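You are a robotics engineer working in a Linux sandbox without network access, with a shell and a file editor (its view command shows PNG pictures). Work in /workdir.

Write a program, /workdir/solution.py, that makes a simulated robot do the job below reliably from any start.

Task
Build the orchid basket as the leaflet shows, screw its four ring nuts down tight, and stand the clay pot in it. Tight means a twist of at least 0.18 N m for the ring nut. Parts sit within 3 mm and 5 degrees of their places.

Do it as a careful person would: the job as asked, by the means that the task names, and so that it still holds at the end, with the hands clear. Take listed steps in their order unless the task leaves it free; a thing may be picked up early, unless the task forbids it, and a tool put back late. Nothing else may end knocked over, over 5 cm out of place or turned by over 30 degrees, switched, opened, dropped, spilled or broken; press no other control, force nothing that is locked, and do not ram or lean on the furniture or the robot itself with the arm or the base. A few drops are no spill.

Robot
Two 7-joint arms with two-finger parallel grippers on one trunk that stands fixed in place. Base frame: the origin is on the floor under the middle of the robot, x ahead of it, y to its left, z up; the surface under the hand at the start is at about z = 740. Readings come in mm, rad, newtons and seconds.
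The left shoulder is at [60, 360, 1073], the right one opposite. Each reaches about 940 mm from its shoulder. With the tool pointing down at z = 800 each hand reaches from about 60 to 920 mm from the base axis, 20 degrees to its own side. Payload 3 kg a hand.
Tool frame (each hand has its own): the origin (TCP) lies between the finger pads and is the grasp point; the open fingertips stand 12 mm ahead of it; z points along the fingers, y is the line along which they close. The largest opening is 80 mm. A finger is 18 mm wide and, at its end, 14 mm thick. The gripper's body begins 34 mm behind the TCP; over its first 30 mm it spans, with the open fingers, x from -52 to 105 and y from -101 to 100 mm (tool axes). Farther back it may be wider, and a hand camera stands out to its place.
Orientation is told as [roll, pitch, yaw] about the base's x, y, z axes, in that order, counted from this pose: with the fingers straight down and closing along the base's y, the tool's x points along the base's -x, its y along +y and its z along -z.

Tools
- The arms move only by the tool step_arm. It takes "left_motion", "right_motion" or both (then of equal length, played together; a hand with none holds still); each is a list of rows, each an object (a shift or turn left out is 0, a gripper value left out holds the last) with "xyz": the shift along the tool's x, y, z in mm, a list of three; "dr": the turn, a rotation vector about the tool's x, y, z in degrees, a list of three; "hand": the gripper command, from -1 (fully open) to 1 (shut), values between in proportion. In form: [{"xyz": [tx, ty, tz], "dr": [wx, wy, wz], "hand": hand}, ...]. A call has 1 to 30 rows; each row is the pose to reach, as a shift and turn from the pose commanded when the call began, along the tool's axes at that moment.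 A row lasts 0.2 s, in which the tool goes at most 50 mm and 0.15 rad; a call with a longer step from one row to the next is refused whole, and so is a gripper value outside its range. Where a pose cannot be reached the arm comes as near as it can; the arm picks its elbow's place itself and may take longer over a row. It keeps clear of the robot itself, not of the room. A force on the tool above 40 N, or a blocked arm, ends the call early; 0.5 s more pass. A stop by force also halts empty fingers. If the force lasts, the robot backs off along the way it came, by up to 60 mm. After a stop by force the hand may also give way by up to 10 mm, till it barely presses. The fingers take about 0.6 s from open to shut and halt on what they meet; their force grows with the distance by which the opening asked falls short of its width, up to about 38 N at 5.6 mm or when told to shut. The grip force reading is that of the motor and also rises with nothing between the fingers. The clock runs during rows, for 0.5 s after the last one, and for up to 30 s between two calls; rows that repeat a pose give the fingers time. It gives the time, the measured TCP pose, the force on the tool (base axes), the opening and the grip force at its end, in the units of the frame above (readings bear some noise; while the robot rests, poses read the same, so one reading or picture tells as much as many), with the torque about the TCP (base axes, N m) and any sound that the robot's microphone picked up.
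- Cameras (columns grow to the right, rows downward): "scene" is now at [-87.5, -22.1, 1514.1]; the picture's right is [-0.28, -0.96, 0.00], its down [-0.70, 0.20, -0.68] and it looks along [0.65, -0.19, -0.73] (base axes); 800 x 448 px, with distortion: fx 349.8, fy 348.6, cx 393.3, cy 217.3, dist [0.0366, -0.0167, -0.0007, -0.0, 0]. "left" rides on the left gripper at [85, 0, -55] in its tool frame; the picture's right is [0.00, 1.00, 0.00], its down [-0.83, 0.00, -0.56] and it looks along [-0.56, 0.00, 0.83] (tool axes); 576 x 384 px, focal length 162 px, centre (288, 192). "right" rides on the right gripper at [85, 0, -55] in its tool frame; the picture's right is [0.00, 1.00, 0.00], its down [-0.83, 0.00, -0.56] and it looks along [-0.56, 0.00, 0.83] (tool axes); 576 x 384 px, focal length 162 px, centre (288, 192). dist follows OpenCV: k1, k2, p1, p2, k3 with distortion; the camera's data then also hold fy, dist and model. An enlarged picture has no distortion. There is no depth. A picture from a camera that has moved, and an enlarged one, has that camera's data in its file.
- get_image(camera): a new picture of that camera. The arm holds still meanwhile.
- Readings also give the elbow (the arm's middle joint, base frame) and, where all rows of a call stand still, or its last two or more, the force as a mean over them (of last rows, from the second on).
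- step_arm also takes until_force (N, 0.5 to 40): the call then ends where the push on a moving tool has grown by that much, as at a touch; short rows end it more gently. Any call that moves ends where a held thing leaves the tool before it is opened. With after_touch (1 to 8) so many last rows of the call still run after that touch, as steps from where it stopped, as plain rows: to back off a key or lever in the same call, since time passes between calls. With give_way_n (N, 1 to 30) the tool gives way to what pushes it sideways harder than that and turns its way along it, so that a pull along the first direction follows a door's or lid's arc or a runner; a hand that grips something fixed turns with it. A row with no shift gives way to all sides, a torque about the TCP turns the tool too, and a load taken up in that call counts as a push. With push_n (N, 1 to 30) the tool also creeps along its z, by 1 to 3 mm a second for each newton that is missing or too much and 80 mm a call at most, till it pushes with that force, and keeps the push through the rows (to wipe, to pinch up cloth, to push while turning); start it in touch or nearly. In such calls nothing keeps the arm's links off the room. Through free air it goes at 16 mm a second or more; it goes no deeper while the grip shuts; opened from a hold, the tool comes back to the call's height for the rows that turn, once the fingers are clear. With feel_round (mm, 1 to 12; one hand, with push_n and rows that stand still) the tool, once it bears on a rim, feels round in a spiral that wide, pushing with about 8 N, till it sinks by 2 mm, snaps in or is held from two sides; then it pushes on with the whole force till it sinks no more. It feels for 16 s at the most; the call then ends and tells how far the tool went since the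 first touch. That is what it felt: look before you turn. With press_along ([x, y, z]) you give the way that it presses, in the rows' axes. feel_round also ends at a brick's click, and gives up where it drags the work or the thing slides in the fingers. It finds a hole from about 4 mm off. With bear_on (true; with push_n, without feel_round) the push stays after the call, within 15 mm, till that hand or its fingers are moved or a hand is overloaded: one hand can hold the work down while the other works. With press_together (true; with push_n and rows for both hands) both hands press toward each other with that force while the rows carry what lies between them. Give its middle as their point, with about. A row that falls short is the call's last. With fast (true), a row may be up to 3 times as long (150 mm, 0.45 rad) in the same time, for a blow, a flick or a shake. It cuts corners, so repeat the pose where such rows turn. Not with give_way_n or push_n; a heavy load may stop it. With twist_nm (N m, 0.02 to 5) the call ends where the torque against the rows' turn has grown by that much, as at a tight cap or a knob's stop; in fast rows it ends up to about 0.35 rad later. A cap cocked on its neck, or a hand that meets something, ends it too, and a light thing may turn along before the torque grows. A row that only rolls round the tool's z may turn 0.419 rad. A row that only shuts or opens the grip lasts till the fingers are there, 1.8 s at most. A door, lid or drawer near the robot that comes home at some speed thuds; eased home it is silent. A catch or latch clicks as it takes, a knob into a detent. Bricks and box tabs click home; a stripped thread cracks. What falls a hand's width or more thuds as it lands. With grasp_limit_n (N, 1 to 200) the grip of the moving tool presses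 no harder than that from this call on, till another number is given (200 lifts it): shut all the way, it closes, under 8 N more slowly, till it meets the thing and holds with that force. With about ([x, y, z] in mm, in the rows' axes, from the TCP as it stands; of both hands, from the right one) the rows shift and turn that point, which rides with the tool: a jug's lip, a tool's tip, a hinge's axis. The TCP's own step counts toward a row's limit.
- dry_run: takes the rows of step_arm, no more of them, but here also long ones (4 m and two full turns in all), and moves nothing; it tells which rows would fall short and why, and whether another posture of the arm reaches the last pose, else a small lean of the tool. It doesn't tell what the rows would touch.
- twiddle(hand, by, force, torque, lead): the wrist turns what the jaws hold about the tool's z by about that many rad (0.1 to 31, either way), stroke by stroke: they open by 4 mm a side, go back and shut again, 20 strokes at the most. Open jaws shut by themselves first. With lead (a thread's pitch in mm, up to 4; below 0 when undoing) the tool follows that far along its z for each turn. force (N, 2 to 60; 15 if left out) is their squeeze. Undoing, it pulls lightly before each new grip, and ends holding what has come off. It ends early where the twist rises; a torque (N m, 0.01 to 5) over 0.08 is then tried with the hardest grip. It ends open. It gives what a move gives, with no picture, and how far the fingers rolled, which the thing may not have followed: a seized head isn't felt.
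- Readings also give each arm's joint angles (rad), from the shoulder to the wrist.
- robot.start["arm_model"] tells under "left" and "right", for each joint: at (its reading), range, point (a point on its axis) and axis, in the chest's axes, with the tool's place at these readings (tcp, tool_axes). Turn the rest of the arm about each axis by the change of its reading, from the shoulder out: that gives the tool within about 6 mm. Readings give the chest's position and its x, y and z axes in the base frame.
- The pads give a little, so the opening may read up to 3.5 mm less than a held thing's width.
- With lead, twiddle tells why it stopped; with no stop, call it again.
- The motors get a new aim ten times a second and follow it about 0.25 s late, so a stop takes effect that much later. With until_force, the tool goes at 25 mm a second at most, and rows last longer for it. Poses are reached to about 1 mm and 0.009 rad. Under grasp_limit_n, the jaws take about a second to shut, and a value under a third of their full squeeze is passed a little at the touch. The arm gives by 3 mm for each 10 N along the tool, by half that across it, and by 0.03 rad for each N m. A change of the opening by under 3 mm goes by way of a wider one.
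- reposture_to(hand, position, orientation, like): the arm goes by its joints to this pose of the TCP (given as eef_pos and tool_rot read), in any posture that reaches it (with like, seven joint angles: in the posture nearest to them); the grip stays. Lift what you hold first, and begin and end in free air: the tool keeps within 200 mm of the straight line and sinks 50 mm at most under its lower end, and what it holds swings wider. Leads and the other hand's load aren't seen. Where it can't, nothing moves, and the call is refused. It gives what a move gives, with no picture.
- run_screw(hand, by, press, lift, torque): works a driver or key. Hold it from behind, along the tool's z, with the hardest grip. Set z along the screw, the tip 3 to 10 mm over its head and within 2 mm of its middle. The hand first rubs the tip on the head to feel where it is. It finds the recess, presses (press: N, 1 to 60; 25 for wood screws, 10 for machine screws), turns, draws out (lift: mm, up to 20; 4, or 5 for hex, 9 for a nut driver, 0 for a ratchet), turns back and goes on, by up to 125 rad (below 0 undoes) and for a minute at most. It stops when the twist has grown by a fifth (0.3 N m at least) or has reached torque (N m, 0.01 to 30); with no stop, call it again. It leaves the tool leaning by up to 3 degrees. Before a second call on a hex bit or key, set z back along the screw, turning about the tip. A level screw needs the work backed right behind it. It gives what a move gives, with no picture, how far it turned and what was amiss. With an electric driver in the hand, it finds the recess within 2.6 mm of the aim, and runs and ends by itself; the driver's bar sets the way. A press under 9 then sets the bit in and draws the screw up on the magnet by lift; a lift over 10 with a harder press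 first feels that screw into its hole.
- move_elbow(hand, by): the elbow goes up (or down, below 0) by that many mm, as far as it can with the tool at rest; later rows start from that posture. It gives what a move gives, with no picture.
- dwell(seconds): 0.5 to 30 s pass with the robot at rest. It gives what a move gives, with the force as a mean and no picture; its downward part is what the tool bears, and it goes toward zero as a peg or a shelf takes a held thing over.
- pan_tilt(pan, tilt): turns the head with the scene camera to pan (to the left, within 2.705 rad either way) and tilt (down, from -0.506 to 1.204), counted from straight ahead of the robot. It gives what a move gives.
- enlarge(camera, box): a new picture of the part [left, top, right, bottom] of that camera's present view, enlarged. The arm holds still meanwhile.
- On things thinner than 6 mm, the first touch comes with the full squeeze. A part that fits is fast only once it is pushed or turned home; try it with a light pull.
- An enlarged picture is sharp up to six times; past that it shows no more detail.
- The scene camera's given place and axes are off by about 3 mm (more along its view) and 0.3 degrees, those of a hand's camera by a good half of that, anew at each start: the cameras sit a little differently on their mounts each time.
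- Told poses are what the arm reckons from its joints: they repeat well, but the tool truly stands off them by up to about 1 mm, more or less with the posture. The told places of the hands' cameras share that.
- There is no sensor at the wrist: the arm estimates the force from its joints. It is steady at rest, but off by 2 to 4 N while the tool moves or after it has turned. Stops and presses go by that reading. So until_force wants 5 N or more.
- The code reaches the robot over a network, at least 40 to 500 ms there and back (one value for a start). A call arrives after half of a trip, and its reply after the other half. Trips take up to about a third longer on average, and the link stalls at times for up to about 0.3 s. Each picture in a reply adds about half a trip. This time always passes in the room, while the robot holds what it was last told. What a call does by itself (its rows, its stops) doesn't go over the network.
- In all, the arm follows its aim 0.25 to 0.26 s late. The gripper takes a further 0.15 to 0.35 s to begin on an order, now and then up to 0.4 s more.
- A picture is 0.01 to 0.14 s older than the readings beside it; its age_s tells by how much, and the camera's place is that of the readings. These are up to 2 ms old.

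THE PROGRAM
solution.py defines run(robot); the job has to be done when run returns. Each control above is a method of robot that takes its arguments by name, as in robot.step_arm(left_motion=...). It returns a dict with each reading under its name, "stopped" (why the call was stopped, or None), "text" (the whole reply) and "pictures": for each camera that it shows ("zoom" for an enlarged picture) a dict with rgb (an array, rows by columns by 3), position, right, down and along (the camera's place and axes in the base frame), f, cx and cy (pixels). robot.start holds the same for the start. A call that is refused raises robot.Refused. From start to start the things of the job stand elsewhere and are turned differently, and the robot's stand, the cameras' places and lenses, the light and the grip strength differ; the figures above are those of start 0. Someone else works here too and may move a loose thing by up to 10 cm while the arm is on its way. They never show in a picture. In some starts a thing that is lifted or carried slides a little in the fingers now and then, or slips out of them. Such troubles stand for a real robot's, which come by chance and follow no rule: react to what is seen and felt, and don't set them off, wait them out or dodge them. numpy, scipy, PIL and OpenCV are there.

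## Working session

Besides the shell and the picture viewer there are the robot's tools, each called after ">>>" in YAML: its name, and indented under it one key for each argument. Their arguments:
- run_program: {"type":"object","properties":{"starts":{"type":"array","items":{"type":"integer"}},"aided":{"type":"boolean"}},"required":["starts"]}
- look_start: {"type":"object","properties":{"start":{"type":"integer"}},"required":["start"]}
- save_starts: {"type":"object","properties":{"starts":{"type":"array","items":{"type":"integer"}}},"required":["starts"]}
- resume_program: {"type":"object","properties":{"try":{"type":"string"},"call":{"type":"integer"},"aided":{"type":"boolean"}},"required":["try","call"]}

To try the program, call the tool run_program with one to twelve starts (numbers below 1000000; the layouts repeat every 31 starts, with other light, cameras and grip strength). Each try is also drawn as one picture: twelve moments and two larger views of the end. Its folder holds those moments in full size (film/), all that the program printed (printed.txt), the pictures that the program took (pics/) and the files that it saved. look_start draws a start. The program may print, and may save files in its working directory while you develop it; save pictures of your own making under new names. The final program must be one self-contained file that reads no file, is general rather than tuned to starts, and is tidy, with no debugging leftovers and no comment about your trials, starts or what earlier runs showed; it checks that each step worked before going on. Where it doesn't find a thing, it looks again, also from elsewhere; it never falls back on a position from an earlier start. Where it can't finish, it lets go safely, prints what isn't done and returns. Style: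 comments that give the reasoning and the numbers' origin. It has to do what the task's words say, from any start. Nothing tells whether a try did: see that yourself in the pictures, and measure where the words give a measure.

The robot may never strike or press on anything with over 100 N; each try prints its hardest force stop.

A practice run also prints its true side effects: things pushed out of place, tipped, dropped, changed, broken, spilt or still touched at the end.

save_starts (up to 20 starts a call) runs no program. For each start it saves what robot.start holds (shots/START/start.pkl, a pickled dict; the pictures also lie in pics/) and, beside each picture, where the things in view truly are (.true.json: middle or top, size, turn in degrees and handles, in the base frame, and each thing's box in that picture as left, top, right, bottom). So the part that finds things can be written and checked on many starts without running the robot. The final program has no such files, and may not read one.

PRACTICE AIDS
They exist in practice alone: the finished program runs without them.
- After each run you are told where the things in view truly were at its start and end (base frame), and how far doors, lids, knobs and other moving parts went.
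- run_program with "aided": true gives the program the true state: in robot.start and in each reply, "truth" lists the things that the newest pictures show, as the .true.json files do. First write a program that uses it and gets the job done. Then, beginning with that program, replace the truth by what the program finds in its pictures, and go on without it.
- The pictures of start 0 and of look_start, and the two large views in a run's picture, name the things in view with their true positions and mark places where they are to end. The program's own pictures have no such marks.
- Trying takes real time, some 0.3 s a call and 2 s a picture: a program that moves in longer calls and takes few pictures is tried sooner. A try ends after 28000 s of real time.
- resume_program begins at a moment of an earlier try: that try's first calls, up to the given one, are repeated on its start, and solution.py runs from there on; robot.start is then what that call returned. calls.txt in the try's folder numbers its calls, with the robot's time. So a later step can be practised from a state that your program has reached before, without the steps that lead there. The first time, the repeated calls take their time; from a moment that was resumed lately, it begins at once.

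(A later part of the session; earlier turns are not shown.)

>>> run_program:
  starts: [112,113,114,115,116,117,118,119,120,121,122,123]
  aided: true

```text
start 112: the program ran to its end; ended at 1124 s after 565 calls; force stops 0; side effects: none; picture: runs/030_start112/film.png
truly, at the start (base frame, mm): basket floor middle [629.0, -146.0, 792.0], turned 6.0 degrees; dark slat middle [473.0, 162.0, 748.0], turned -57.0 degrees; dark slat middle [617.0, 120.0, 748.0], turned -96.0 degrees; pale slat middle [566.0, -450.0, 748.0], turned 163.0 degrees; pale slat middle [496.0, -321.0, 748.0], turned 48.0 degrees; dark slat middle [681.0, 88.0, 748.0], turned -91.0 degrees; dark slat middle [739.0, 105.0, 748.0], turned -89.0 degrees; pale slat middle [770.0, -95.0, 748.0], turned 106.0 degrees; pale slat middle [690.0, -372.0, 748.0], turned -84.0 degrees; dark slat middle [780.0, 144.0, 748.0], turned -91.0 degrees; dark slat middle [828.0, 109.0, 748.0], turned -97.0 degrees; clay pot middle [870.0, -410.0, 785.0], turned -139.0 degrees; ring nut middle [574.0, -30.0, 761.0], turned -24.0 degrees; ring nut middle [780.0, -275.0, 761.0], turned -3.0 degrees; ring nut middle [455.0, -111.0, 761.0], turned 148.0 degrees; ring nut middle [835.0, -6.0, 761.0], turned -62.0 degrees
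truly, at the end (base frame, mm): basket floor middle [493.0, -34.0, 792.0], turned 4.0 degrees; dark slat middle [558.0, -30.0, 764.0], turned -86.0 degrees; dark slat middle [427.0, -40.0, 828.0], turned -86.0 degrees; pale slat middle [488.0, 31.0, 812.0], turned -176.0 degrees; pale slat middle [497.0, -101.0, 780.0], turned 4.0 degrees; dark slat middle [427.0, -39.0, 764.0], turned -86.0 degrees; dark slat middle [558.0, -30.0, 796.0], turned -86.0 degrees; pale slat middle [497.0, -100.0, 812.0], turned 4.0 degrees; pale slat middle [488.0, 31.0, 780.0], turned 4.0 degrees; dark slat middle [426.0, -40.0, 796.0], turned -86.0 degrees; dark slat middle [558.0, -30.0, 828.0], turned -86.0 degrees; clay pot middle [870.0, -410.0, 785.0], turned -139.0 degrees; ring nut middle [422.0, 27.0, 862.0], turned -170.0 degrees; ring nut middle [554.0, 36.0, 862.0], turned 4.0 degrees; ring nut middle [563.0, -96.0, 862.0], turned -7.0 degrees; ring nut middle [432.0, -105.0, 862.0], turned -1.0 degrees
Trying again: the left arm did not arrive (dropped)
Trying again: the right arm did not arrive (dropped)
Trying again: the pale part is not where it was
Trying again: the left arm did not arrive (dropped)
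Trying again: the right arm did not arrive (dropped)
Not done: 4 nuts to screw tight, 1 pot to stand in the middle

start 113: the program ran to its end; ended at 1368 s after 660 calls; force stops 0; side effects: none; picture: runs/030_start113/film.png
truly, at the start (base frame, mm): basket floor middle [704.0, -76.0, 792.0], turned -96.0 degrees; dark slat middle [482.0, -25.0, 748.0], turned 138.0 degrees; dark slat middle [474.0, 103.0, 748.0], turned 14.0 degrees; pale slat middle [537.0, -237.0, 748.0], turned 93.0 degrees; pale slat middle [635.0, -320.0, 748.0], turned -94.0 degrees; dark slat middle [674.0, 210.0, 748.0], turned -81.0 degrees; dark slat middle [758.0, 132.0, 748.0], turned -66.0 degrees; pale slat middle [675.0, -335.0, 748.0], turned -90.0 degrees; pale slat middle [733.0, -281.0, 748.0], turned 104.0 degrees; dark slat middle [608.0, 167.0, 748.0], turned -87.0 degrees; dark slat middle [839.0, 145.0, 748.0], turned -84.0 degrees; clay pot middle [850.0, -417.0, 785.0], turned -26.0 degrees; ring nut middle [582.0, -330.0, 761.0], turned 93.0 degrees; ring nut middle [826.0, -11.0, 761.0], turned -5.0 degrees; ring nut middle [591.0, -198.0, 761.0], turned 136.0 degrees; ring nut middle [793.0, -312.0, 761.0], turned -109.0 degrees
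truly, at the end (base frame, mm): basket floor middle [504.0, -17.0, 792.0], turned -100.0 degrees; dark slat middle [491.0, -82.0, 796.0], turned -10.0 degrees; dark slat middle [515.0, 48.0, 764.0], turned 170.0 degrees; pale slat middle [438.0, -6.0, 780.0], turned 80.0 degrees; pale slat middle [568.0, -29.0, 780.0], turned -100.0 degrees; dark slat middle [515.0, 48.0, 796.0], turned -10.0 degrees; dark slat middle [515.0, 47.0, 828.0], turned -10.0 degrees; pale slat middle [568.0, -29.0, 812.0], turned -100.0 degrees; pale slat middle [438.0, -6.0, 812.0], turned -100.0 degrees; dark slat middle [492.0, -83.0, 764.0], turned -10.0 degrees; dark slat middle [491.0, -82.0, 828.0], turned -10.0 degrees; clay pot middle [850.0, -417.0, 785.0], turned -26.0 degrees; ring nut middle [450.0, 59.0, 862.0], turned -169.0 degrees; ring nut middle [557.0, -94.0, 862.0], turned -7.0 degrees; ring nut middle [491.0, -15.0, 770.0], turned 79.0 degrees; ring nut middle [427.0, -71.0, 862.0], turned 3.0 degrees
Trying again: the right arm did not arrive (dropped)
Trying again: the right arm did not arrive (dropped)
Trying again: no nut part is to be had
Trying again: no nut part is to be had
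Trying again: no nut part is to be had
Trying again: no nut part is to be had
Trying again: no nut part is to be had
Trying again: no nut part is to be had
Trying again: no nut part is to be had
Trying again: no nut part is to be had
Not done: 4 nuts to screw tight, 1 pot to stand in the middle

start 114: the program ran to its end; ended at 980 s after 475 calls; force stops 0; side effects: none; picture: runs/030_start114/film.png
truly, at the start (base frame, mm): basket floor middle [649.0, -126.0, 792.0], turned -92.0 degrees; dark slat middle [422.0, 160.0, 748.0], turned -128.0 degrees; dark slat middle [558.0, 152.0, 748.0], turned 115.0 degrees; pale slat middle [454.0, -410.0, 748.0], turned -165.0 degrees; pale slat middle [442.0, -115.0, 748.0], turned 86.0 degrees; dark slat middle [633.0, 112.0, 748.0], turned -87.0 degrees; dark slat middle [685.0, 143.0, 748.0], turned -90.0 degrees; pale slat middle [644.0, -349.0, 748.0], turned -77.0 degrees; pale slat middle [769.0, -122.0, 748.0], turned 83.0 degrees; dark slat middle [726.0, 123.0, 748.0], turned -95.0 degrees; dark slat middle [792.0, 129.0, 748.0], turned -94.0 degrees; clay pot middle [765.0, -335.0, 785.0], turned 90.0 degrees; ring nut middle [522.0, -252.0, 761.0], turned 53.0 degrees; ring nut middle [428.0, -272.0, 761.0], turned 61.0 degrees; ring nut middle [535.0, 12.0, 761.0], turned -175.0 degrees; ring nut middle [562.0, -308.0, 761.0], turned -137.0 degrees
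truly, at the end (base frame, mm): basket floor middle [502.0, -35.0, 792.0], turned -94.0 degrees; dark slat middle [497.0, -101.0, 796.0], turned 176.0 degrees; dark slat middle [497.0, -101.0, 764.0], turned 176.0 degrees; pale slat middle [568.0, -40.0, 812.0], turned -94.0 degrees; pale slat middle [436.0, -30.0, 780.0], turned 86.0 degrees; dark slat middle [507.0, 31.0, 764.0], turned -4.0 degrees; dark slat middle [507.0, 31.0, 796.0], turned -4.0 degrees; pale slat middle [436.0, -30.0, 812.0], turned 86.0 degrees; pale slat middle [568.0, -40.0, 780.0], turned 86.0 degrees; dark slat middle [507.0, 30.0, 828.0], turned -4.0 degrees; dark slat middle [497.0, -101.0, 828.0], turned -4.0 degrees; clay pot middle [765.0, -335.0, 785.0], turned 90.0 degrees; ring nut middle [490.0, -66.0, 771.0], turned -177.0 degrees; ring nut middle [554.0, -254.0, 747.0], turned 155.0 degrees; ring nut middle [432.0, -96.0, 862.0], turned 5.0 degrees; ring nut middle [441.0, 36.0, 862.0], turned -170.0 degrees
Trying again: the nut part did not come down on the table
Trying again: the right arm did not arrive (dropped)
Trying again: the right arm did not arrive (dropped)
Trying again: the left arm has no clear path
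Trying again: the left arm has no clear path
Trying again: the left arm has no clear path
Trying again: the left arm has no clear path
Trying again: the left arm has no clear path
Trying again: the left arm has no clear path
While clearing away: the left arm has no clear path
Not done: 4 nuts to screw tight, 1 pot to stand in the middle

start 115: the program ran to its end; ended at 1391 s after 468 calls; force stops 0; side effects: none; picture: runs/030_start115/film.png
truly, at the start (base frame, mm): basket floor middle [741.0, -101.0, 792.0], turned -103.0 degrees; dark slat middle [470.0, -38.0, 748.0], turned -168.0 degrees; dark slat middle [532.0, 88.0, 748.0], turned 123.0 degrees; pale slat middle [465.0, -327.0, 748.0], turned -146.0 degrees; pale slat middle [621.0, -308.0, 748.0], turned -95.0 degrees; dark slat middle [662.0, 107.0, 748.0], turned -86.0 degrees; dark slat middle [714.0, 155.0, 748.0], turned -88.0 degrees; pale slat middle [760.0, -295.0, 748.0], turned -89.0 degrees; pale slat middle [704.0, -360.0, 748.0], turned -105.0 degrees; dark slat middle [768.0, 99.0, 748.0], turned -85.0 degrees; dark slat middle [812.0, 104.0, 748.0], turned -90.0 degrees; clay pot middle [867.0, -423.0, 785.0], turned 158.0 degrees; ring nut middle [456.0, -180.0, 761.0], turned -78.0 degrees; ring nut middle [503.0, -231.0, 761.0], turned 102.0 degrees; ring nut middle [557.0, -433.0, 761.0], turned 98.0 degrees; ring nut middle [615.0, -139.0, 761.0], turned -72.0 degrees
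truly, at the end (base frame, mm): basket floor middle [490.0, 1.0, 792.0], turned -104.0 degrees; dark slat middle [474.0, -63.0, 764.0], turned -14.0 degrees; dark slat middle [601.0, 85.0, 748.0], turned 146.0 degrees; pale slat middle [465.0, -327.0, 748.0], turned -146.0 degrees; pale slat middle [498.0, -11.0, 780.0], turned -104.0 degrees; dark slat middle [506.0, 65.0, 764.0], turned -14.0 degrees; dark slat middle [506.0, 65.0, 796.0], turned -14.0 degrees; pale slat middle [554.0, -15.0, 780.0], turned -104.0 degrees; pale slat middle [425.0, 16.0, 780.0], turned -104.0 degrees; dark slat middle [639.0, 50.0, 764.0], turned -51.0 degrees; dark slat middle [812.0, 104.0, 748.0], turned -90.0 degrees; clay pot middle [867.0, -423.0, 785.0], turned 158.0 degrees; ring nut middle [456.0, -180.0, 761.0], turned -78.0 degrees; ring nut middle [503.0, -231.0, 761.0], turned 102.0 degrees; ring nut middle [557.0, -433.0, 761.0], turned 98.0 degrees; ring nut middle [615.0, -139.0, 761.0], turned -72.0 degrees
Trying again: the right arm did not arrive (dropped)
Trying again: the left arm did not arrive (dropped)
Trying again: the left arm did not arrive (dropped)
Trying again: the dark part is not where it was
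Trying again: the dark part is not where it was
Trying again: the dark part is not where it was
Trying again: the dark part is not where it was
Trying again: the dark part is not where it was
Trying again: the dark part is not where it was
Trying again: the dark part is not where it was
Not done: 5 slats to put on, 4 nuts to screw tight, 1 pot to stand in the middle

start 116: the program ran to its end; ended at 1227 s after 503 calls; force stops 0; side effects: none; picture: runs/030_start116/film.png
truly, at the start (base frame, mm): basket floor middle [684.0, -133.0, 792.0], turned -89.0 degrees; dark slat middle [578.0, 149.0, 748.0], turned -100.0 degrees; dark slat middle [443.0, -87.0, 748.0], turned -38.0 degrees; pale slat middle [561.0, -361.0, 748.0], turned -88.0 degrees; pale slat middle [621.0, -325.0, 748.0], turned -97.0 degrees; dark slat middle [686.0, 81.0, 748.0], turned -89.0 degrees; dark slat middle [734.0, 133.0, 748.0], turned -86.0 degrees; pale slat middle [667.0, -348.0, 748.0], turned -93.0 degrees; pale slat middle [845.0, -451.0, 748.0], turned -5.0 degrees; dark slat middle [791.0, 94.0, 748.0], turned -84.0 degrees; dark slat middle [925.0, 218.0, 748.0], turned 106.0 degrees; clay pot middle [759.0, -305.0, 785.0], turned 98.0 degrees; ring nut middle [807.0, -26.0, 761.0], turned 98.0 degrees; ring nut middle [505.0, 96.0, 761.0], turned 104.0 degrees; ring nut middle [512.0, -260.0, 761.0], turned -172.0 degrees; ring nut middle [483.0, -208.0, 761.0], turned 113.0 degrees
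truly, at the end (base frame, mm): basket floor middle [488.0, -45.0, 792.0], turned -89.0 degrees; dark slat middle [487.0, 21.0, 764.0], turned 1.0 degrees; dark slat middle [489.0, -111.0, 764.0], turned 1.0 degrees; pale slat middle [423.0, -47.0, 780.0], turned 91.0 degrees; pale slat middle [555.0, -44.0, 780.0], turned 91.0 degrees; dark slat middle [487.0, 21.0, 796.0], turned 1.0 degrees; dark slat middle [489.0, -111.0, 796.0], turned -179.0 degrees; pale slat middle [422.0, -46.0, 812.0], turned -89.0 degrees; pale slat middle [520.0, -64.0, 798.0], turned -79.0 degrees; dark slat middle [791.0, 94.0, 748.0], turned -84.0 degrees; dark slat middle [925.0, 218.0, 748.0], turned 106.0 degrees; clay pot middle [759.0, -305.0, 785.0], turned 98.0 degrees; ring nut middle [807.0, -26.0, 761.0], turned 98.0 degrees; ring nut middle [483.0, 101.0, 761.0], turned 102.0 degrees; ring nut middle [512.0, -260.0, 761.0], turned -172.0 degrees; ring nut middle [483.0, -208.0, 761.0], turned 114.0 degrees
Trying again: the right arm did not arrive (dropped)
Trying again: the right arm did not arrive (dropped)
Trying again: the right arm did not arrive (dropped)
Trying again: no pale part is to be had
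Trying again: no pale part is to be had
Trying again: no pale part is to be had
Trying again: no pale part is to be had
Trying again: no pale part is to be had
Trying again: no pale part is to be had
Trying again: no pale part is to be had
Not done: 3 slats to put on, 4 nuts to screw tight, 1 pot to stand in the middle

start 117: the program ran to its end; ended at 1507 s after 505 calls; force stops 0; side effects: none; picture: runs/030_start117/film.png
truly, at the start (base frame, mm): basket floor middle [750.0, -110.0, 792.0], turned -90.0 degrees; dark slat middle [548.0, 69.0, 748.0], turned -167.0 degrees; dark slat middle [676.0, 154.0, 748.0], turned -82.0 degrees; pale slat middle [550.0, -203.0, 748.0], turned 8.0 degrees; pale slat middle [635.0, -366.0, 748.0], turned -83.0 degrees; dark slat middle [519.0, -62.0, 748.0], turned -67.0 degrees; dark slat middle [784.0, 122.0, 748.0], turned -86.0 degrees; pale slat middle [715.0, -372.0, 748.0], turned -70.0 degrees; pale slat middle [867.0, -176.0, 748.0], turned -81.0 degrees; dark slat middle [830.0, 126.0, 748.0], turned -85.0 degrees; dark slat middle [884.0, 112.0, 748.0], turned -96.0 degrees; clay pot middle [930.0, -427.0, 785.0], turned 121.0 degrees; ring nut middle [732.0, 62.0, 761.0], turned 139.0 degrees; ring nut middle [603.0, -1.0, 761.0], turned -123.0 degrees; ring nut middle [769.0, -222.0, 761.0], turned 34.0 degrees; ring nut middle [629.0, -79.0, 761.0], turned 27.0 degrees
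truly, at the end (base frame, mm): basket floor middle [478.0, 117.0, 792.0], turned -91.0 degrees; dark slat middle [478.0, 183.0, 796.0], turned 179.0 degrees; dark slat middle [477.0, 51.0, 764.0], turned -1.0 degrees; pale slat middle [486.0, 80.0, 780.0], turned -76.0 degrees; pale slat middle [544.0, 116.0, 780.0], turned 90.0 degrees; dark slat middle [478.0, 183.0, 764.0], turned 180.0 degrees; dark slat middle [535.0, 117.0, 796.0], turned -16.0 degrees; pale slat middle [412.0, 117.0, 780.0], turned 89.0 degrees; pale slat middle [543.0, 116.0, 812.0], turned 90.0 degrees; dark slat middle [477.0, 51.0, 796.0], turned 0.0 degrees; dark slat middle [884.0, 112.0, 748.0], turned -96.0 degrees; clay pot middle [930.0, -427.0, 785.0], turned 121.0 degrees; ring nut middle [732.0, 62.0, 761.0], turned 139.0 degrees; ring nut middle [607.0, -25.0, 761.0], turned -171.0 degrees; ring nut middle [769.0, -222.0, 761.0], turned 34.0 degrees; ring nut middle [629.0, -79.0, 761.0], turned 27.0 degrees
Trying again: the right arm did not arrive (dropped)
Trying again: the left arm did not arrive (dropped)
Trying again: no pale part is to be had
Trying again: no pale part is to be had
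Trying again: no pale part is to be had
Trying again: no pale part is to be had
Trying again: no pale part is to be had
Trying again: no pale part is to be had
Trying again: no pale part is to be had
Trying again: no pale part is to be had
Not done: 3 slats to put on, 4 nuts to screw tight, 1 pot to stand in the middle

start 118: the program ran to its end; ended at 1047 s after 528 calls; force stops 0; side effects: none; picture: runs/030_start118/film.png
truly, at the start (base frame, mm): basket floor middle [692.0, -140.0, 792.0], turned 91.0 degrees; dark slat middle [552.0, 260.0, 748.0], turned 32.0 degrees; dark slat middle [596.0, 111.0, 748.0], turned -83.0 degrees; pale slat middle [406.0, -281.0, 748.0], turned 112.0 degrees; pale slat middle [576.0, -287.0, 748.0], turned -98.0 degrees; dark slat middle [684.0, 156.0, 748.0], turned 110.0 degrees; dark slat middle [471.0, -11.0, 748.0], turned 71.0 degrees; pale slat middle [677.0, -375.0, 748.0], turned -87.0 degrees; pale slat middle [730.0, -325.0, 748.0], turned -96.0 degrees; dark slat middle [764.0, 75.0, 748.0], turned -97.0 degrees; dark slat middle [869.0, 213.0, 748.0], turned 163.0 degrees; clay pot middle [815.0, -335.0, 785.0], turned 90.0 degrees; ring nut middle [807.0, -162.0, 761.0], turned 77.0 degrees; ring nut middle [815.0, -61.0, 761.0], turned 78.0 degrees; ring nut middle [606.0, -24.0, 761.0], turned 10.0 degrees; ring nut middle [510.0, -248.0, 761.0], turned 64.0 degrees
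truly, at the end (base frame, mm): basket floor middle [439.0, -8.0, 792.0], turned 90.0 degrees; dark slat middle [439.0, 58.0, 796.0], turned 0.0 degrees; dark slat middle [439.0, 57.0, 764.0], turned 0.0 degrees; pale slat middle [506.0, -8.0, 780.0], turned 90.0 degrees; pale slat middle [374.0, -9.0, 780.0], turned -90.0 degrees; dark slat middle [440.0, -74.0, 796.0], turned 0.0 degrees; dark slat middle [440.0, -75.0, 764.0], turned 0.0 degrees; pale slat middle [506.0, -8.0, 812.0], turned 90.0 degrees; pale slat middle [374.0, -9.0, 812.0], turned -90.0 degrees; dark slat middle [440.0, -74.0, 828.0], turned -180.0 degrees; dark slat middle [440.0, 58.0, 828.0], turned -180.0 degrees; clay pot middle [815.0, -335.0, 785.0], turned 90.0 degrees; ring nut middle [505.0, 58.0, 862.0], turned 8.0 degrees; ring nut middle [374.0, -75.0, 862.0], turned -178.0 degrees; ring nut middle [506.0, -74.0, 862.0], turned 176.0 degrees; ring nut middle [373.0, 57.0, 862.0], turned 19.0 degrees
Trying again: the pale part is not seen in the hand
Trying again: the nut has slid in the fingers
Trying again: the right arm did not arrive (dropped)
Not done: 4 nuts to screw tight, 1 pot to stand in the middle

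start 119: the program ran to its end; ended at 1050 s after 563 calls; force stops 0; side effects: none; picture: runs/030_start119/film.png
truly, at the start (base frame, mm): basket floor middle [623.0, -164.0, 792.0], turned -100.0 degrees; dark slat middle [525.0, 65.0, 748.0], turned -90.0 degrees; dark slat middle [713.0, 38.0, 748.0], turned 89.0 degrees; pale slat middle [407.0, -411.0, 748.0], turned -143.0 degrees; pale slat middle [549.0, -361.0, 748.0], turned -60.0 degrees; dark slat middle [427.0, -247.0, 748.0], turned -80.0 degrees; dark slat middle [619.0, 78.0, 748.0], turned -105.0 degrees; pale slat middle [626.0, -380.0, 748.0], turned -89.0 degrees; pale slat middle [689.0, -406.0, 748.0], turned -96.0 degrees; dark slat middle [768.0, 99.0, 748.0], turned -103.0 degrees; dark slat middle [560.0, 24.0, 748.0], turned -88.0 degrees; clay pot middle [836.0, -442.0, 785.0], turned -73.0 degrees; ring nut middle [394.0, -66.0, 761.0], turned 72.0 degrees; ring nut middle [464.0, 65.0, 761.0], turned -30.0 degrees; ring nut middle [483.0, -17.0, 761.0], turned 123.0 degrees; ring nut middle [772.0, -39.0, 761.0], turned -115.0 degrees
truly, at the end (base frame, mm): basket floor middle [544.0, -104.0, 792.0], turned -99.0 degrees; dark slat middle [554.0, -39.0, 796.0], turned -9.0 degrees; dark slat middle [533.0, -170.0, 764.0], turned 171.0 degrees; pale slat middle [609.0, -114.0, 812.0], turned 81.0 degrees; pale slat middle [479.0, -94.0, 780.0], turned -99.0 degrees; dark slat middle [533.0, -169.0, 828.0], turned 171.0 degrees; dark slat middle [554.0, -39.0, 764.0], turned -9.0 degrees; pale slat middle [609.0, -114.0, 780.0], turned 81.0 degrees; pale slat middle [479.0, -94.0, 812.0], turned 81.0 degrees; dark slat middle [554.0, -39.0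, 828.0], turned -9.0 degrees; dark slat middle [533.0, -169.0, 796.0], turned 171.0 degrees; clay pot middle [836.0, -442.0, 785.0], turned -73.0 degrees; ring nut middle [468.0, -159.0, 862.0], turned 4.0 degrees; ring nut middle [489.0, -28.0, 862.0], turned 3.0 degrees; ring nut middle [619.0, -49.0, 862.0], turned -161.0 degrees; ring nut middle [644.0, -105.0, 747.0], turned -162.0 degrees
Trying again: the left arm did not arrive (dropped)
Trying again: the right arm did not arrive (dropped)
Trying again: no fallen nut part is to be had
Trying again: no fallen nut part is to be had
Trying again: no fallen nut part is to be had
Trying again: no fallen nut part is to be had
Trying again: no fallen nut part is to be had
Trying again: no fallen nut part is to be had
Trying again: no fallen nut part is to be had
Trying again: no fallen nut part is to be had
Not done: 4 nuts to screw tight, 1 pot to stand in the middle

start 120: the program ran to its end; ended at 1124 s after 526 calls; force stops 0; side effects: none; picture: runs/030_start120/film.png
truly, at the start (base frame, mm): basket floor middle [702.0, -129.0, 792.0], turned -173.0 degrees; dark slat middle [588.0, 75.0, 748.0], turned -89.0 degrees; dark slat middle [639.0, 107.0, 748.0], turned -98.0 degrees; pale slat middle [524.0, -422.0, 748.0], turned -50.0 degrees; pale slat middle [627.0, -366.0, 748.0], turned -98.0 degrees; dark slat middle [716.0, 78.0, 748.0], turned -70.0 degrees; dark slat middle [462.0, -6.0, 748.0], turned -133.0 degrees; pale slat middle [683.0, -339.0, 748.0], turned -93.0 degrees; pale slat middle [725.0, -335.0, 748.0], turned -90.0 degrees; dark slat middle [787.0, 93.0, 748.0], turned -87.0 degrees; dark slat middle [835.0, 140.0, 748.0], turned -92.0 degrees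; clay pot middle [806.0, -359.0, 785.0], turned 83.0 degrees; ring nut middle [562.0, -182.0, 761.0], turned 142.0 degrees; ring nut middle [547.0, -300.0, 761.0], turned 40.0 degrees; ring nut middle [630.0, 231.0, 761.0], turned 80.0 degrees; ring nut middle [503.0, -146.0, 761.0], turned 114.0 degrees
truly, at the end (base frame, mm): basket floor middle [451.0, 15.0, 792.0], turned -176.0 degrees; dark slat middle [517.0, 20.0, 764.0], turned -85.0 degrees; dark slat middle [517.0, 20.0, 796.0], turned -86.0 degrees; pale slat middle [446.0, 80.0, 780.0], turned 4.0 degrees; pale slat middle [456.0, -51.0, 780.0], turned -176.0 degrees; dark slat middle [385.0, 9.0, 796.0], turned -86.0 degrees; dark slat middle [385.0, 9.0, 764.0], turned -86.0 degrees; pale slat middle [456.0, -51.0, 812.0], turned -176.0 degrees; pale slat middle [446.0, 80.0, 812.0], turned 4.0 degrees; dark slat middle [517.0, 20.0, 828.0], turned -85.0 degrees; dark slat middle [385.0, 10.0, 828.0], turned -86.0 degrees; clay pot middle [806.0, -359.0, 785.0], turned 83.0 degrees; ring nut middle [522.0, -46.0, 862.0], turned 177.0 degrees; ring nut middle [512.0, 86.0, 862.0], turned -170.0 degrees; ring nut middle [390.0, -56.0, 862.0], turned 3.0 degrees; ring nut middle [380.0, 76.0, 862.0], turned 19.0 degrees
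Trying again: the right arm did not arrive (dropped)
Trying again: the right arm did not arrive (dropped)
Not done: 4 nuts to screw tight, 1 pot to stand in the middle

start 121: the program ran to its end; ended at 885 s after 454 calls; force stops 0; side effects: none; picture: runs/030_start121/film.png
truly, at the start (base frame, mm): basket floor middle [763.0, -159.0, 792.0], turned -88.0 degrees; dark slat middle [501.0, -85.0, 748.0], turned -167.0 degrees; dark slat middle [654.0, 22.0, 748.0], turned -74.0 degrees; pale slat middle [445.0, -292.0, 748.0], turned 3.0 degrees; pale slat middle [678.0, -442.0, 748.0], turned -98.0 degrees; dark slat middle [717.0, 130.0, 748.0], turned -87.0 degrees; dark slat middle [780.0, 27.0, 748.0], turned -92.0 degrees; pale slat middle [729.0, -352.0, 748.0], turned -86.0 degrees; pale slat middle [806.0, -349.0, 748.0], turned -81.0 degrees; dark slat middle [825.0, 65.0, 748.0], turned -90.0 degrees; dark slat middle [866.0, 11.0, 748.0], turned 91.0 degrees; clay pot middle [915.0, -446.0, 785.0], turned -127.0 degrees; ring nut middle [637.0, 171.0, 761.0], turned 3.0 degrees; ring nut middle [597.0, -424.0, 761.0], turned -142.0 degrees; ring nut middle [604.0, -161.0, 761.0], turned 0.0 degrees; ring nut middle [496.0, 16.0, 761.0], turned 80.0 degrees
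truly, at the end (base frame, mm): basket floor middle [479.0, 123.0, 792.0], turned -90.0 degrees; dark slat middle [479.0, 58.0, 764.0], turned 0.0 degrees; dark slat middle [479.0, 190.0, 764.0], turned 0.0 degrees; pale slat middle [413.0, 124.0, 812.0], turned -90.0 degrees; pale slat middle [545.0, 124.0, 812.0], turned 90.0 degrees; dark slat middle [479.0, 190.0, 796.0], turned 0.0 degrees; dark slat middle [479.0, 58.0, 796.0], turned 0.0 degrees; pale slat middle [413.0, 123.0, 780.0], turned 90.0 degrees; pale slat middle [545.0, 124.0, 780.0], turned 90.0 degrees; dark slat middle [479.0, 190.0, 828.0], turned 0.0 degrees; dark slat middle [479.0, 58.0, 828.0], turned 180.0 degrees; clay pot middle [915.0, -446.0, 785.0], turned -127.0 degrees; ring nut middle [545.0, 57.0, 862.0], turned 23.0 degrees; ring nut middle [545.0, 189.0, 862.0], turned 13.0 degrees; ring nut middle [413.0, 190.0, 862.0], turned 23.0 degrees; ring nut middle [413.0, 58.0, 862.0], turned 11.0 degrees
Trying again: the right arm did not arrive (dropped)
Trying again: the left arm did not arrive (dropped)
Trying again: the left arm did not arrive (dropped)
Trying again: the right arm did not arrive (dropped)
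Not done: 4 nuts to screw tight, 1 pot to stand in the middle

start 122: the program ran to its end; ended at 1375 s after 653 calls; force stops 0; side effects: none; picture: runs/030_start122/film.png
truly, at the start (base frame, mm): basket floor middle [715.0, -203.0, 792.0], turned -93.0 degrees; dark slat middle [461.0, 116.0, 748.0], turned 154.0 degrees; dark slat middle [620.0, -21.0, 748.0], turned -82.0 degrees; pale slat middle [428.0, -393.0, 748.0], turned 129.0 degrees; pale slat middle [538.0, -414.0, 748.0], turned -98.0 degrees; dark slat middle [451.0, -175.0, 748.0], turned 88.0 degrees; dark slat middle [683.0, -7.0, 748.0], turned 80.0 degrees; pale slat middle [624.0, -422.0, 748.0], turned -94.0 degrees; pale slat middle [713.0, -400.0, 748.0], turned -77.0 degrees; dark slat middle [749.0, 114.0, 748.0], turned -96.0 degrees; dark slat middle [822.0, 15.0, 748.0], turned -108.0 degrees; clay pot middle [809.0, -439.0, 785.0], turned 96.0 degrees; ring nut middle [404.0, 29.0, 761.0], turned -153.0 degrees; ring nut middle [499.0, -271.0, 761.0], turned 67.0 degrees; ring nut middle [751.0, -75.0, 761.0], turned -28.0 degrees; ring nut middle [500.0, -210.0, 761.0], turned 6.0 degrees
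truly, at the end (base frame, mm): basket floor middle [481.0, 90.0, 792.0], turned -96.0 degrees; dark slat middle [474.0, 25.0, 764.0], turned -6.0 degrees; dark slat middle [488.0, 156.0, 764.0], turned -6.0 degrees; pale slat middle [546.0, 83.0, 812.0], turned 84.0 degrees; pale slat middle [546.0, 83.0, 780.0], turned 84.0 degrees; dark slat middle [474.0, 25.0, 796.0], turned 174.0 degrees; dark slat middle [488.0, 156.0, 796.0], turned 174.0 degrees; pale slat middle [415.0, 97.0, 780.0], turned 84.0 degrees; pale slat middle [415.0, 97.0, 812.0], turned 84.0 degrees; dark slat middle [488.0, 156.0, 828.0], turned -6.0 degrees; dark slat middle [474.0, 25.0, 828.0], turned -6.0 degrees; clay pot middle [809.0, -439.0, 785.0], turned 96.0 degrees; ring nut middle [487.0, 61.0, 785.0], turned -146.0 degrees; ring nut middle [422.0, 162.0, 862.0], turned 21.0 degrees; ring nut middle [540.0, 18.0, 862.0], turned 4.0 degrees; ring nut middle [409.0, 31.0, 862.0], turned 12.0 degrees
Trying again: the left arm did not arrive (dropped)
Trying again: the right arm did not arrive (dropped)
Trying again: no nut part is to be had
Trying again: no nut part is to be had
Trying again: no nut part is to be had
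Trying again: no nut part is to be had
Trying again: no nut part is to be had
Trying again: no nut part is to be had
Trying again: no nut part is to be had
Trying again: no nut part is to be had
Not done: 4 nuts to screw tight, 1 pot to stand in the middle

start 123: the program ran to its end; ended at 999 s after 532 calls; force stops 0; side effects: none; picture: runs/030_start123/film.png
truly, at the start (base frame, mm): basket floor middle [635.0, -85.0, 792.0], turned -99.0 degrees; dark slat middle [463.0, 235.0, 748.0], turned -93.0 degrees; dark slat middle [564.0, 121.0, 748.0], turned -74.0 degrees; pale slat middle [518.0, -235.0, 748.0], turned 91.0 degrees; pale slat middle [531.0, -442.0, 748.0], turned -5.0 degrees; dark slat middle [631.0, 154.0, 748.0], turned -87.0 degrees; dark slat middle [676.0, 108.0, 748.0], turned -95.0 degrees; pale slat middle [578.0, -272.0, 748.0], turned -107.0 degrees; pale slat middle [665.0, -359.0, 748.0], turned -93.0 degrees; dark slat middle [719.0, 108.0, 748.0], turned -92.0 degrees; dark slat middle [761.0, 27.0, 748.0], turned -95.0 degrees; clay pot middle [765.0, -335.0, 785.0], turned 90.0 degrees; ring nut middle [508.0, -31.0, 761.0], turned 0.0 degrees; ring nut middle [646.0, -211.0, 761.0], turned 122.0 degrees; ring nut middle [778.0, -208.0, 761.0], turned -125.0 degrees; ring nut middle [410.0, -84.0, 761.0], turned -4.0 degrees
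truly, at the end (base frame, mm): basket floor middle [442.0, -19.0, 792.0], turned -102.0 degrees; dark slat middle [429.0, -83.0, 764.0], turned -12.0 degrees; dark slat middle [455.0, 46.0, 764.0], turned -11.0 degrees; pale slat middle [506.0, -32.0, 780.0], turned 78.0 degrees; pale slat middle [377.0, -6.0, 812.0], turned 79.0 degrees; dark slat middle [455.0, 46.0, 796.0], turned -11.0 degrees; dark slat middle [429.0, -83.0, 796.0], turned -11.0 degrees; pale slat middle [377.0, -6.0, 780.0], turned -101.0 degrees; pale slat middle [507.0, -32.0, 812.0], turned -102.0 degrees; dark slat middle [455.0, 46.0, 828.0], turned -11.0 degrees; dark slat middle [429.0, -84.0, 828.0], turned -11.0 degrees; clay pot middle [765.0, -335.0, 785.0], turned 90.0 degrees; ring nut middle [364.0, -70.0, 862.0], turned -179.0 degrees; ring nut middle [391.0, 59.0, 862.0], turned -163.0 degrees; ring nut middle [494.0, -96.0, 862.0], turned -3.0 degrees; ring nut middle [520.0, 33.0, 862.0], turned -162.0 degrees
Trying again: the left arm did not arrive (dropped)
Trying again: the right arm did not arrive (dropped)
Trying again: no fallen nut part is to be had
Not done: 4 nuts to screw tight, 1 pot to stand in the middle
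```

```bash
cd /workdir/runs; for s in 030_start1*; do echo "== $s $(tail -1 $s/log.txt)"; grep -E "mode|DROP|roll_over|stand_up|!!|  survey|carry_out . fallen" $s/log.txt | grep -v "dropped" | awk '{k=$0; sub(/^[0-9]+ +/,"",k); if (!(k in seen)) print; seen[k]=1}' | sed -e 's/Trouble//' -e 's/ q [0-9.]* \[.*$//' | cut -c1-230 | head -16; done
```

```text
== 030_start112 end real 1480
mode slat {8, 1, 2} {3}
10    survey True {'dark': 6, 'pale': 4, 'nut': 4, 'pot': 1}[] TRUE []
92 DROP dark 1 [491.2 -31.2 894.  179.6  -0.3  96.8] basket [490.7 -30.    6.5] 1
102    survey True {'dark': 4, 'fallen dark': 1, 'pale': 4, 'nut': 4, 'pot': 1}[('fallen dark', [622.0, 63.0, 76.0])] TRUE [('dark', [619.0, 63.0, 749.0], -103.0, 90)]
129 DROP pale 6 [ 491.9  -28.6  895.2 -179.8    0.1 -173.7] basket [490.9 -30.6   6.6] 2
158    survey False {'dark': 3, 'pale': 4, 'nut': 4, 'pot': 1}[] TRUE [('dark', [619.0, 63.0, 749.0], -103.0, 90), ('pale', [605.0, -34.0, 762.0], 116.0, 12)]
235 !! look_round ('the pale part is not where it was')
244    survey True {'dark': 1, 'fallen dark': 1, 'pale': 2, 'nut': 4, 'pot': 1}[('fallen dark', [276.0, 246.0, 90.0])] TRUE [('dark', [619.0, 63.0, 749.0], -103.0, 90), ('pale', [605.0, -34.0, 762.0], 116.0, 12)]
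328 DROP dark 3 [ 563.9   12.1  893.5 -179.9   -0.2   93.6] basket [490.7 -30.2   6.7] 8
338    survey True {'fallen dark': 2, 'nut': 4, 'pot': 1}[('fallen dark', [621.0, 63.0, 77.0]), ('fallen dark', [695.0, 52.0, 86.0])] TRUE [('dark', [619.0, 63.0, 749.0], -103.0, 90), ('dark', [692.0, 51.0, 749.0], -94.0, 90)]
338 carry_out l fallen dark [695.2  51.9  86.5] o0 tilt 0 
343 roll_over 
360    survey True {'dark': 1, 'fallen dark': 1, 'nut': 4, 'pot': 1}[('fallen dark', [622.0, 64.0, 77.0])] TRUE []
377 carry_out l fallen dark [619.2  61.6  76.8] o27 tilt 0 [633.4 125.  121.8]
389 carry_out l fallen dark [633.4 125.  121.8] o0 tilt 0 
412    survey True {'dark': 1, 'nut': 4, 'pot': 1}[] TRUE [('dark', [557.0, -22.0, 828.0], -84.0, 180)]
== 030_start113 end real 1890
mode nut set() {0, 2}
10    survey True {'dark': 6, 'pale': 4, 'nut': 4, 'pot': 1}[] TRUE []
280 DROP nut 5 [444.3  55.8 905.7 180.   -0.1  12.9] basket [504.5 -15.6  84.4] 10
311    survey False {'nut': 3, 'pot': 1}[] TRUE [('ring', [491.0, -15.0, 770.0], 83.0, 101)]
396 DROP nut 12 [ 580.7 -173.2  899.1 -179.7   -0.1  -93.9] basket [503.8 -18.6  79.4] 10
425    survey False {'nut': 1, 'pot': 1}[] TRUE [('ring', [490.0, -16.0, 770.0], 78.0, 102)]
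450 !! add_nut ('no nut part is to be had')
479    survey False {'pot': 1}[] TRUE [('ring', [491.0, -15.0, 770.0], 79.0, 102)]
== 030_start114 end real 1334
mode nut set() {0, 2}
10    survey True {'dark': 6, 'pale': 4, 'nut': 4, 'pot': 1}[] TRUE []
32 !! carry_out ('the nut part did not come down on the table')
316 DROP nut 9 [460.7 -29.3 901.5 180.    0.  -21.2] basket [503.4 -30.4  87.1] 10
325    survey True {'nut': 3, 'fallen nut': 1, 'pot': 1}[('fallen nut', [527.0, 337.0, 31.0])] TRUE [('ring', [492.0, -60.0, 771.0], -175.0, 103)]
401 DROP nut 6 [ 531.5 -153.9  899.7  180.    -0.4  -39.3] basket [500.7 -35.8  86. ] 10
432    survey False {'fallen nut': 1, 'pot': 1}[('fallen nut', [531.0, -148.0, 66.0])] TRUE [('ring', [490.0, -66.0, 771.0], -177.0, 103), ('ring', [530.0, -154.0, 747.0], 156.0, 103)]
432 carry_out r fallen nut [ 531.4 -148.5   66.3] o0 tilt 40 [ 503.5 -177.2   66.3]
442 carry_out r fallen nut [ 504.4 -178.4   64.2] o42 tilt 8 [ 556.8 -250.    64.2]
456 carry_out l fallen nut [ 556.8 -250.    64.2] o42 tilt 25 
464 stand_up open 29.3
464 !! stand_up ('the left arm has no clear path')
465 !! recover ('the left arm has no clear path')
== 030_start115 end real 1863
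mode slat {2, 4, 5} {3}
10    survey True {'dark': 6, 'pale': 4, 'nut': 4, 'pot': 1}[] TRUE []
107 DROP pale 6 [ 490.8    2.4  894.3 -179.7    0.1 -103.5] basket [490.6   2.5  76.7] 2
137    survey False {'dark': 4, 'pale': 3, 'nut': 4, 'pot': 1}[] TRUE []
185 DROP dark 6 [500.3  20.2 893.4 179.7   0.2 158.1] basket [490.3   1.3  76.5] 4
215    survey False {'dark': 4, 'pale': 1, 'nut': 4, 'pot': 1}[] TRUE [('dark', [601.0, 85.0, 748.0], 146.0, 180)]
241 DROP dark 3 [ 552.    24.3  893.5 -179.8    0.3  150.4] basket [490.2   1.4  76.1] 5
271    survey False {'dark': 2, 'pale': 1, 'nut': 4, 'pot': 1}[] TRUE [('dark', [601.0, 85.0, 748.0], 146.0, 180)]
273 !! look_round ('the dark part is not where it was')
303    survey False {'dark': 2, 'fallen dark': 1, 'pale': 1, 'nut': 4, 'pot': 1}[('fallen dark', [274.0, 244.0, 90.0])] TRUE [('dark', [601.0, 85.0, 748.0], 146.0, 180)]
305 !! look_round ('the dark part is not where it was')
335    survey False {'dark': 2, 'fallen dark': 1, 'pale': 1, 'nut': 4, 'pot': 1}[('fallen dark', [274.0, 245.0, 90.0])] TRUE [('dark', [601.0, 85.0, 748.0], 146.0, 180)]
337 !! look_round ('the dark part is not where it was')
369 !! look_round ('the dark part is not where it was')
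399    survey False {'dark': 2, 'fallen dark': 1, 'pale': 1, 'nut': 4, 'pot': 1}[('fallen dark', [273.0, -290.0, 90.0])] TRUE [('dark', [601.0, 85.0, 748.0], 146.0, 180)]
401 !! look_round ('the dark part is not where it was')
== 030_start116 end real 1656
mode slat {3, 6, 7} {3}
10    survey True {'dark': 6, 'pale': 4, 'nut': 4, 'pot': 1}[] TRUE []
138 DROP pale 9 [ 532.6 -165.3  893.6  179.8    0.  -171. ] basket [489.6 -44.9  91. ] 3
147    survey True {'dark': 4, 'pale': 3, 'nut': 4, 'pot': 1}[] TRUE [('pale', [552.0, -165.0, 748.0], -7.0, 180)]
240 DROP pale 3 [ 525.2 -122.1  893.1  180.    -0.2  -89.5] basket [487.9 -45.1  91.1] 6
249    survey True {'dark': 2, 'pale': 2, 'nut': 4, 'pot': 1}[] TRUE [('pale', [554.0, -44.0, 780.0], 91.0, 180)]
286 DROP pale 8 [ 488.   -45.7  894.1 -179.7    0.   -88.6] basket [489.  -44.6  91.1] 7
319    survey False {'dark': 2, 'nut': 4, 'pot': 1}[] TRUE [('pale', [555.0, -44.0, 780.0], 91.0, 180), ('pale', [520.0, -64.0, 798.0], -79.0, 21)]
319 !! add_slat ('no pale part is to be had')
== 030_start117 end real 2122
mode slat {2, 5, 7} {3}
10    survey True {'dark': 6, 'pale': 4, 'nut': 4, 'pot': 1}[] TRUE []
110 DROP pale 9 [ 477.1  119.   894.3 -180.    -0.1  -90.4] basket [476.6 118.7  89.8] 2
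142    survey False {'dark': 4, 'pale': 3, 'nut': 4, 'pot': 1}[] TRUE [('pale', [486.0, 82.0, 778.0], -76.0, 5)]
208 DROP dark 8 [ 476.7  118.   893.2 -179.7    0.1  179.5] basket [477.4 116.9  89.5] 5
238    survey False {'dark': 2, 'pale': 1, 'nut': 4, 'pot': 1}[] TRUE [('pale', [486.0, 81.0, 778.0], -76.0, 5)]
295 !! add_slat ('no pale part is to be had')
324    survey False {'dark': 1, 'nut': 4, 'pot': 1}[] TRUE []
== 030_start118 end real 1537
mode nut set() {0, 2}
10    survey True {'dark': 6, 'pale': 4, 'nut': 4, 'pot': 1}[] TRUE []
203 !! find_held ('the pale part is not seen in the hand')
218    survey True {'dark': 2, 'pale': 2, 'nut': 4, 'pot': 1}[] TRUE []
353 !! add_nut ('the nut has slid in the fingers')
368    survey True {'nut': 3, 'pot': 1}[] TRUE []
429 DROP nut 9 [569.4  34.1 901.9 180.   -0.4 -24. ] basket [438.2  -8.6  90.2] 10
438    survey True {'nut': 1, 'fallen nut': 1, 'pot': 1}[('fallen nut', [645.0, 23.0, -16.0])] TRUE [('ring', [640.0, 23.0, 747.0], 72.0, 103)]
475 carry_out l fallen nut [645.   23.3 -16.5] o42 tilt 25 
483 stand_up open 29.4
493    stand_up [678.6  50.3 889.2   0.2  55.4  73.4]
503    survey True {'nut': 1, 'pot': 1}[] TRUE []
== 030_start119 end real 1513
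mode nut set() {0, 2}
10    survey True {'dark': 6, 'pale': 4, 'nut': 4, 'pot': 1}[] TRUE []
338 DROP nut 4 [503.6 -14.5 902.5 180.   -0.1 177.6] basket [ 549.1 -105.5   80.6] 10
348    survey True {'nut': 3, 'fallen nut': 1, 'pot': 1}[('fallen nut', [578.0, 3.0, -129.0])] TRUE [('ring', [580.0, 6.0, 747.0], -41.0, 103)]
424 DROP nut 8 [ 650.1 -138.1  900.4 -179.5   -0.1  -65. ] basket [ 545.8 -106.9   81.3] 10
433    survey True {'fallen nut': 2, 'pot': 1}[('fallen nut', [576.0, 3.0, -129.0]), ('fallen nut', [640.0, -100.0, 111.0])] TRUE [('ring', [580.0, 6.0, 747.0], -41.0, 103), ('ring', [644.0, -105.0, 747.0], -162.0, 103)]
433 carry_out r fallen nut [ 576.5    3.  -128.9] o42 tilt 40 [656.9  75.  -83.9]
446 carry_out r fallen nut [656.9  75.  -83.9] o42 tilt 25 
453 stand_up open 29.6
458    stand_up [657.6 125.1 889.7   0.3  55.7 134.7]
467    survey True {'nut': 1, 'fallen nut': 1, 'pot': 1}[('fallen nut', [643.0, -100.0, 109.0])] TRUE [('ring', [644.0, -105.0, 747.0], -162.0, 103)]
492 !! add_nut ('no fallen nut part is to be had')
502    survey True {'fallen nut': 1, 'pot': 1}[('fallen nut', [640.0, -102.0, 118.0])] TRUE [('ring', [644.0, -105.0, 747.0], -162.0, 103)]
512    survey True {'fallen nut': 1, 'pot': 1}[('fallen nut', [641.0, -100.0, 116.0])] TRUE [('ring', [644.0, -105.0, 747.0], -162.0, 103)]
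522    survey True {'fallen nut': 1, 'pot': 1}[('fallen nut', [643.0, -100.0, 110.0])] TRUE [('ring', [644.0, -105.0, 747.0], -162.0, 103)]
532    survey True {'fallen nut': 1, 'pot': 1}[('fallen nut', [640.0, -101.0, 117.0])] TRUE [('ring', [644.0, -105.0, 747.0], -162.0, 103)]
== 030_start120 end real 1459
mode nut set() {0, 2}
10    survey True {'dark': 6, 'pale': 4, 'nut': 4, 'pot': 1}[] TRUE []
314 DROP nut 5 [517.8 -42.7 904.7 179.9   0.1   0.2] basket [445.   14.8   6.5] 10
325    survey True {'nut': 3, 'fallen nut': 1, 'pot': 1}[('fallen nut', [512.0, -109.0, -93.0])] TRUE [('ring', [512.0, -105.0, 747.0], 177.0, 103)]
392 DROP nut 3 [ 488.  -169.1  895.  -179.8    0.3  -84.6] basket [451.4  14.3   4.7] 10
401    survey True {'fallen nut': 2, 'pot': 1}[('fallen nut', [482.0, -196.0, 134.0]), ('fallen nut', [512.0, -109.0, -93.0])] TRUE [('ring', [486.0, -200.0, 747.0], 45.0, 103), ('ring', [512.0, -105.0, 747.0], 177.0, 103)]
401 carry_out r fallen nut [ 512.  -109.4  -92.7] o42 tilt 24 [ 554.3 -150.   -92.7]
414 carry_out r fallen nut [ 554.3 -150.   -92.7] o42 tilt 25 
421 stand_up open 29.1
426    stand_up [ 579.  -225.6  889.3   -0.3   55.5   -4.7]
438    survey True {'nut': 1, 'fallen nut': 1, 'pot': 1}[('fallen nut', [483.0, -195.0, 135.0])] TRUE [('ring', [486.0, -200.0, 747.0], 45.0, 103)]
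463 carry_out r fallen nut [ 482.3 -195.6  134.1] o42 tilt 0 [ 479.3 -200.    44.1]
475 carry_out l fallen nut [ 479.3 -200.    44.1] o42 tilt 25 
483 stand_up open 29.4
489    stand_up [ 478.9 -250.1  888.9    0.1   55.4   41.7]
499    survey True {'nut': 1, 'pot': 1}[] TRUE []
== 030_start121 end real 1339
mode slat {8, 9, 3} {3}
10    survey True {'dark': 6, 'pale': 4, 'nut': 4, 'pot': 1}[] TRUE []
107 DROP pale 3 [ 694.9 -189.7  891.6  179.8    0.1  157.4] basket [475.9 120.7  93.7] 3
116    survey True {'dark': 4, 'pale': 3, 'nut': 4, 'pot': 1}[] TRUE []
246 DROP dark 2 [ 630.2  101.2  892.8 -179.8   -0.1  136.8] basket [476.8 121.2  93.7] 8
256    survey True {'dark': 2, 'nut': 4, 'pot': 1}[] TRUE []
292 DROP dark 3 [584.4  82.5 894.5 179.9  -0.3 150.9] basket [476.4 120.6  93.8] 9
302    survey True {'dark': 1, 'nut': 4, 'pot': 1}[] TRUE []
414 DROP nut 11 [563.5  -5.5 954.1 179.8  -0.2 -36.3] basket [477.5 122.5  89.3] 10
423    survey True {'nut': 1, 'pot': 1}[] TRUE []
== 030_start122 end real 1857
mode nut set() {0, 2}
10    survey True {'dark': 6, 'pale': 4, 'nut': 4, 'pot': 1}[] TRUE []
295 DROP nut 2 [ 543.1  154.7  904.8 -179.9    0.1 -147.7] basket [473.2  93.2  86.1] 10
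325    survey False {'nut': 3, 'pot': 1}[] TRUE []
384 DROP nut 2 [ 499.7 -179.2  904.8  179.8   -0.1  -77.3] basket [480.8  90.4  84.4] 10
413    survey False {'nut': 1, 'pot': 1}[] TRUE []
443 !! add_nut ('no nut part is to be had')
472    survey False {'pot': 1}[] TRUE []
== 030_start123 end real 1441
mode nut set() {0, 2}
10    survey True {'dark': 6, 'pale': 4, 'nut': 4, 'pot': 1}[] TRUE []
300 DROP nut 9 [516.5  65.4 900.2 179.7  -0.1 151.6] basket [445.3 -17.5  81.4] 10
310    survey True {'nut': 3, 'fallen nut': 1, 'pot': 1}[('fallen nut', [556.0, 71.0, -18.0])] TRUE [('ring', [551.0, 73.0, 747.0], 74.0, 103)]
390 DROP nut 13 [ 507.4  -99.6  903.3 -179.6   -0.1  -11.3] basket [441.5 -17.2  78. ] 10
399    survey True {'fallen nut': 2, 'pot': 1}[('fallen nut', [556.0, 70.0, -17.0]), ('fallen nut', [609.0, -164.0, 135.0])] TRUE [('ring', [551.0, 73.0, 747.0], 74.0, 103), ('ring', [611.0, -165.0, 747.0], -133.0, 103)]
399 carry_out r fallen nut [ 609.4 -164.1  134.6] o42 tilt 0 [ 629.5 -200.   134.6]
412 carry_out r fallen nut [ 629.5 -200.   134.6] o42 tilt 25 
423 stand_up open 29.4
429    stand_up [ 680.3 -200.6  890.1    0.    55.8  139.2]
438    survey True {'nut': 1, 'fallen nut': 1, 'pot': 1}[('fallen nut', [556.0, 71.0, -16.0])] TRUE [('ring', [551.0, 73.0, 747.0], 74.0, 103)]
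463 !! add_nut ('no fallen nut part is to be had')
472    survey True {'fallen nut': 1, 'pot': 1}[('fallen nut', [556.0, 71.0, -17.0])] TRUE [('ring', [551.0, 73.0, 747.0], 74.0, 103)]
472 carry_out l fallen nut [556.2  70.8 -16.9] o42 tilt 24 [579.5 125.  -16.9]
484 carry_out l fallen nut [579.5 125.  -16.9] o42 tilt 25 
497    stand_up [578.5 199.6 889.6  -0.4  55.3  28.3]
```

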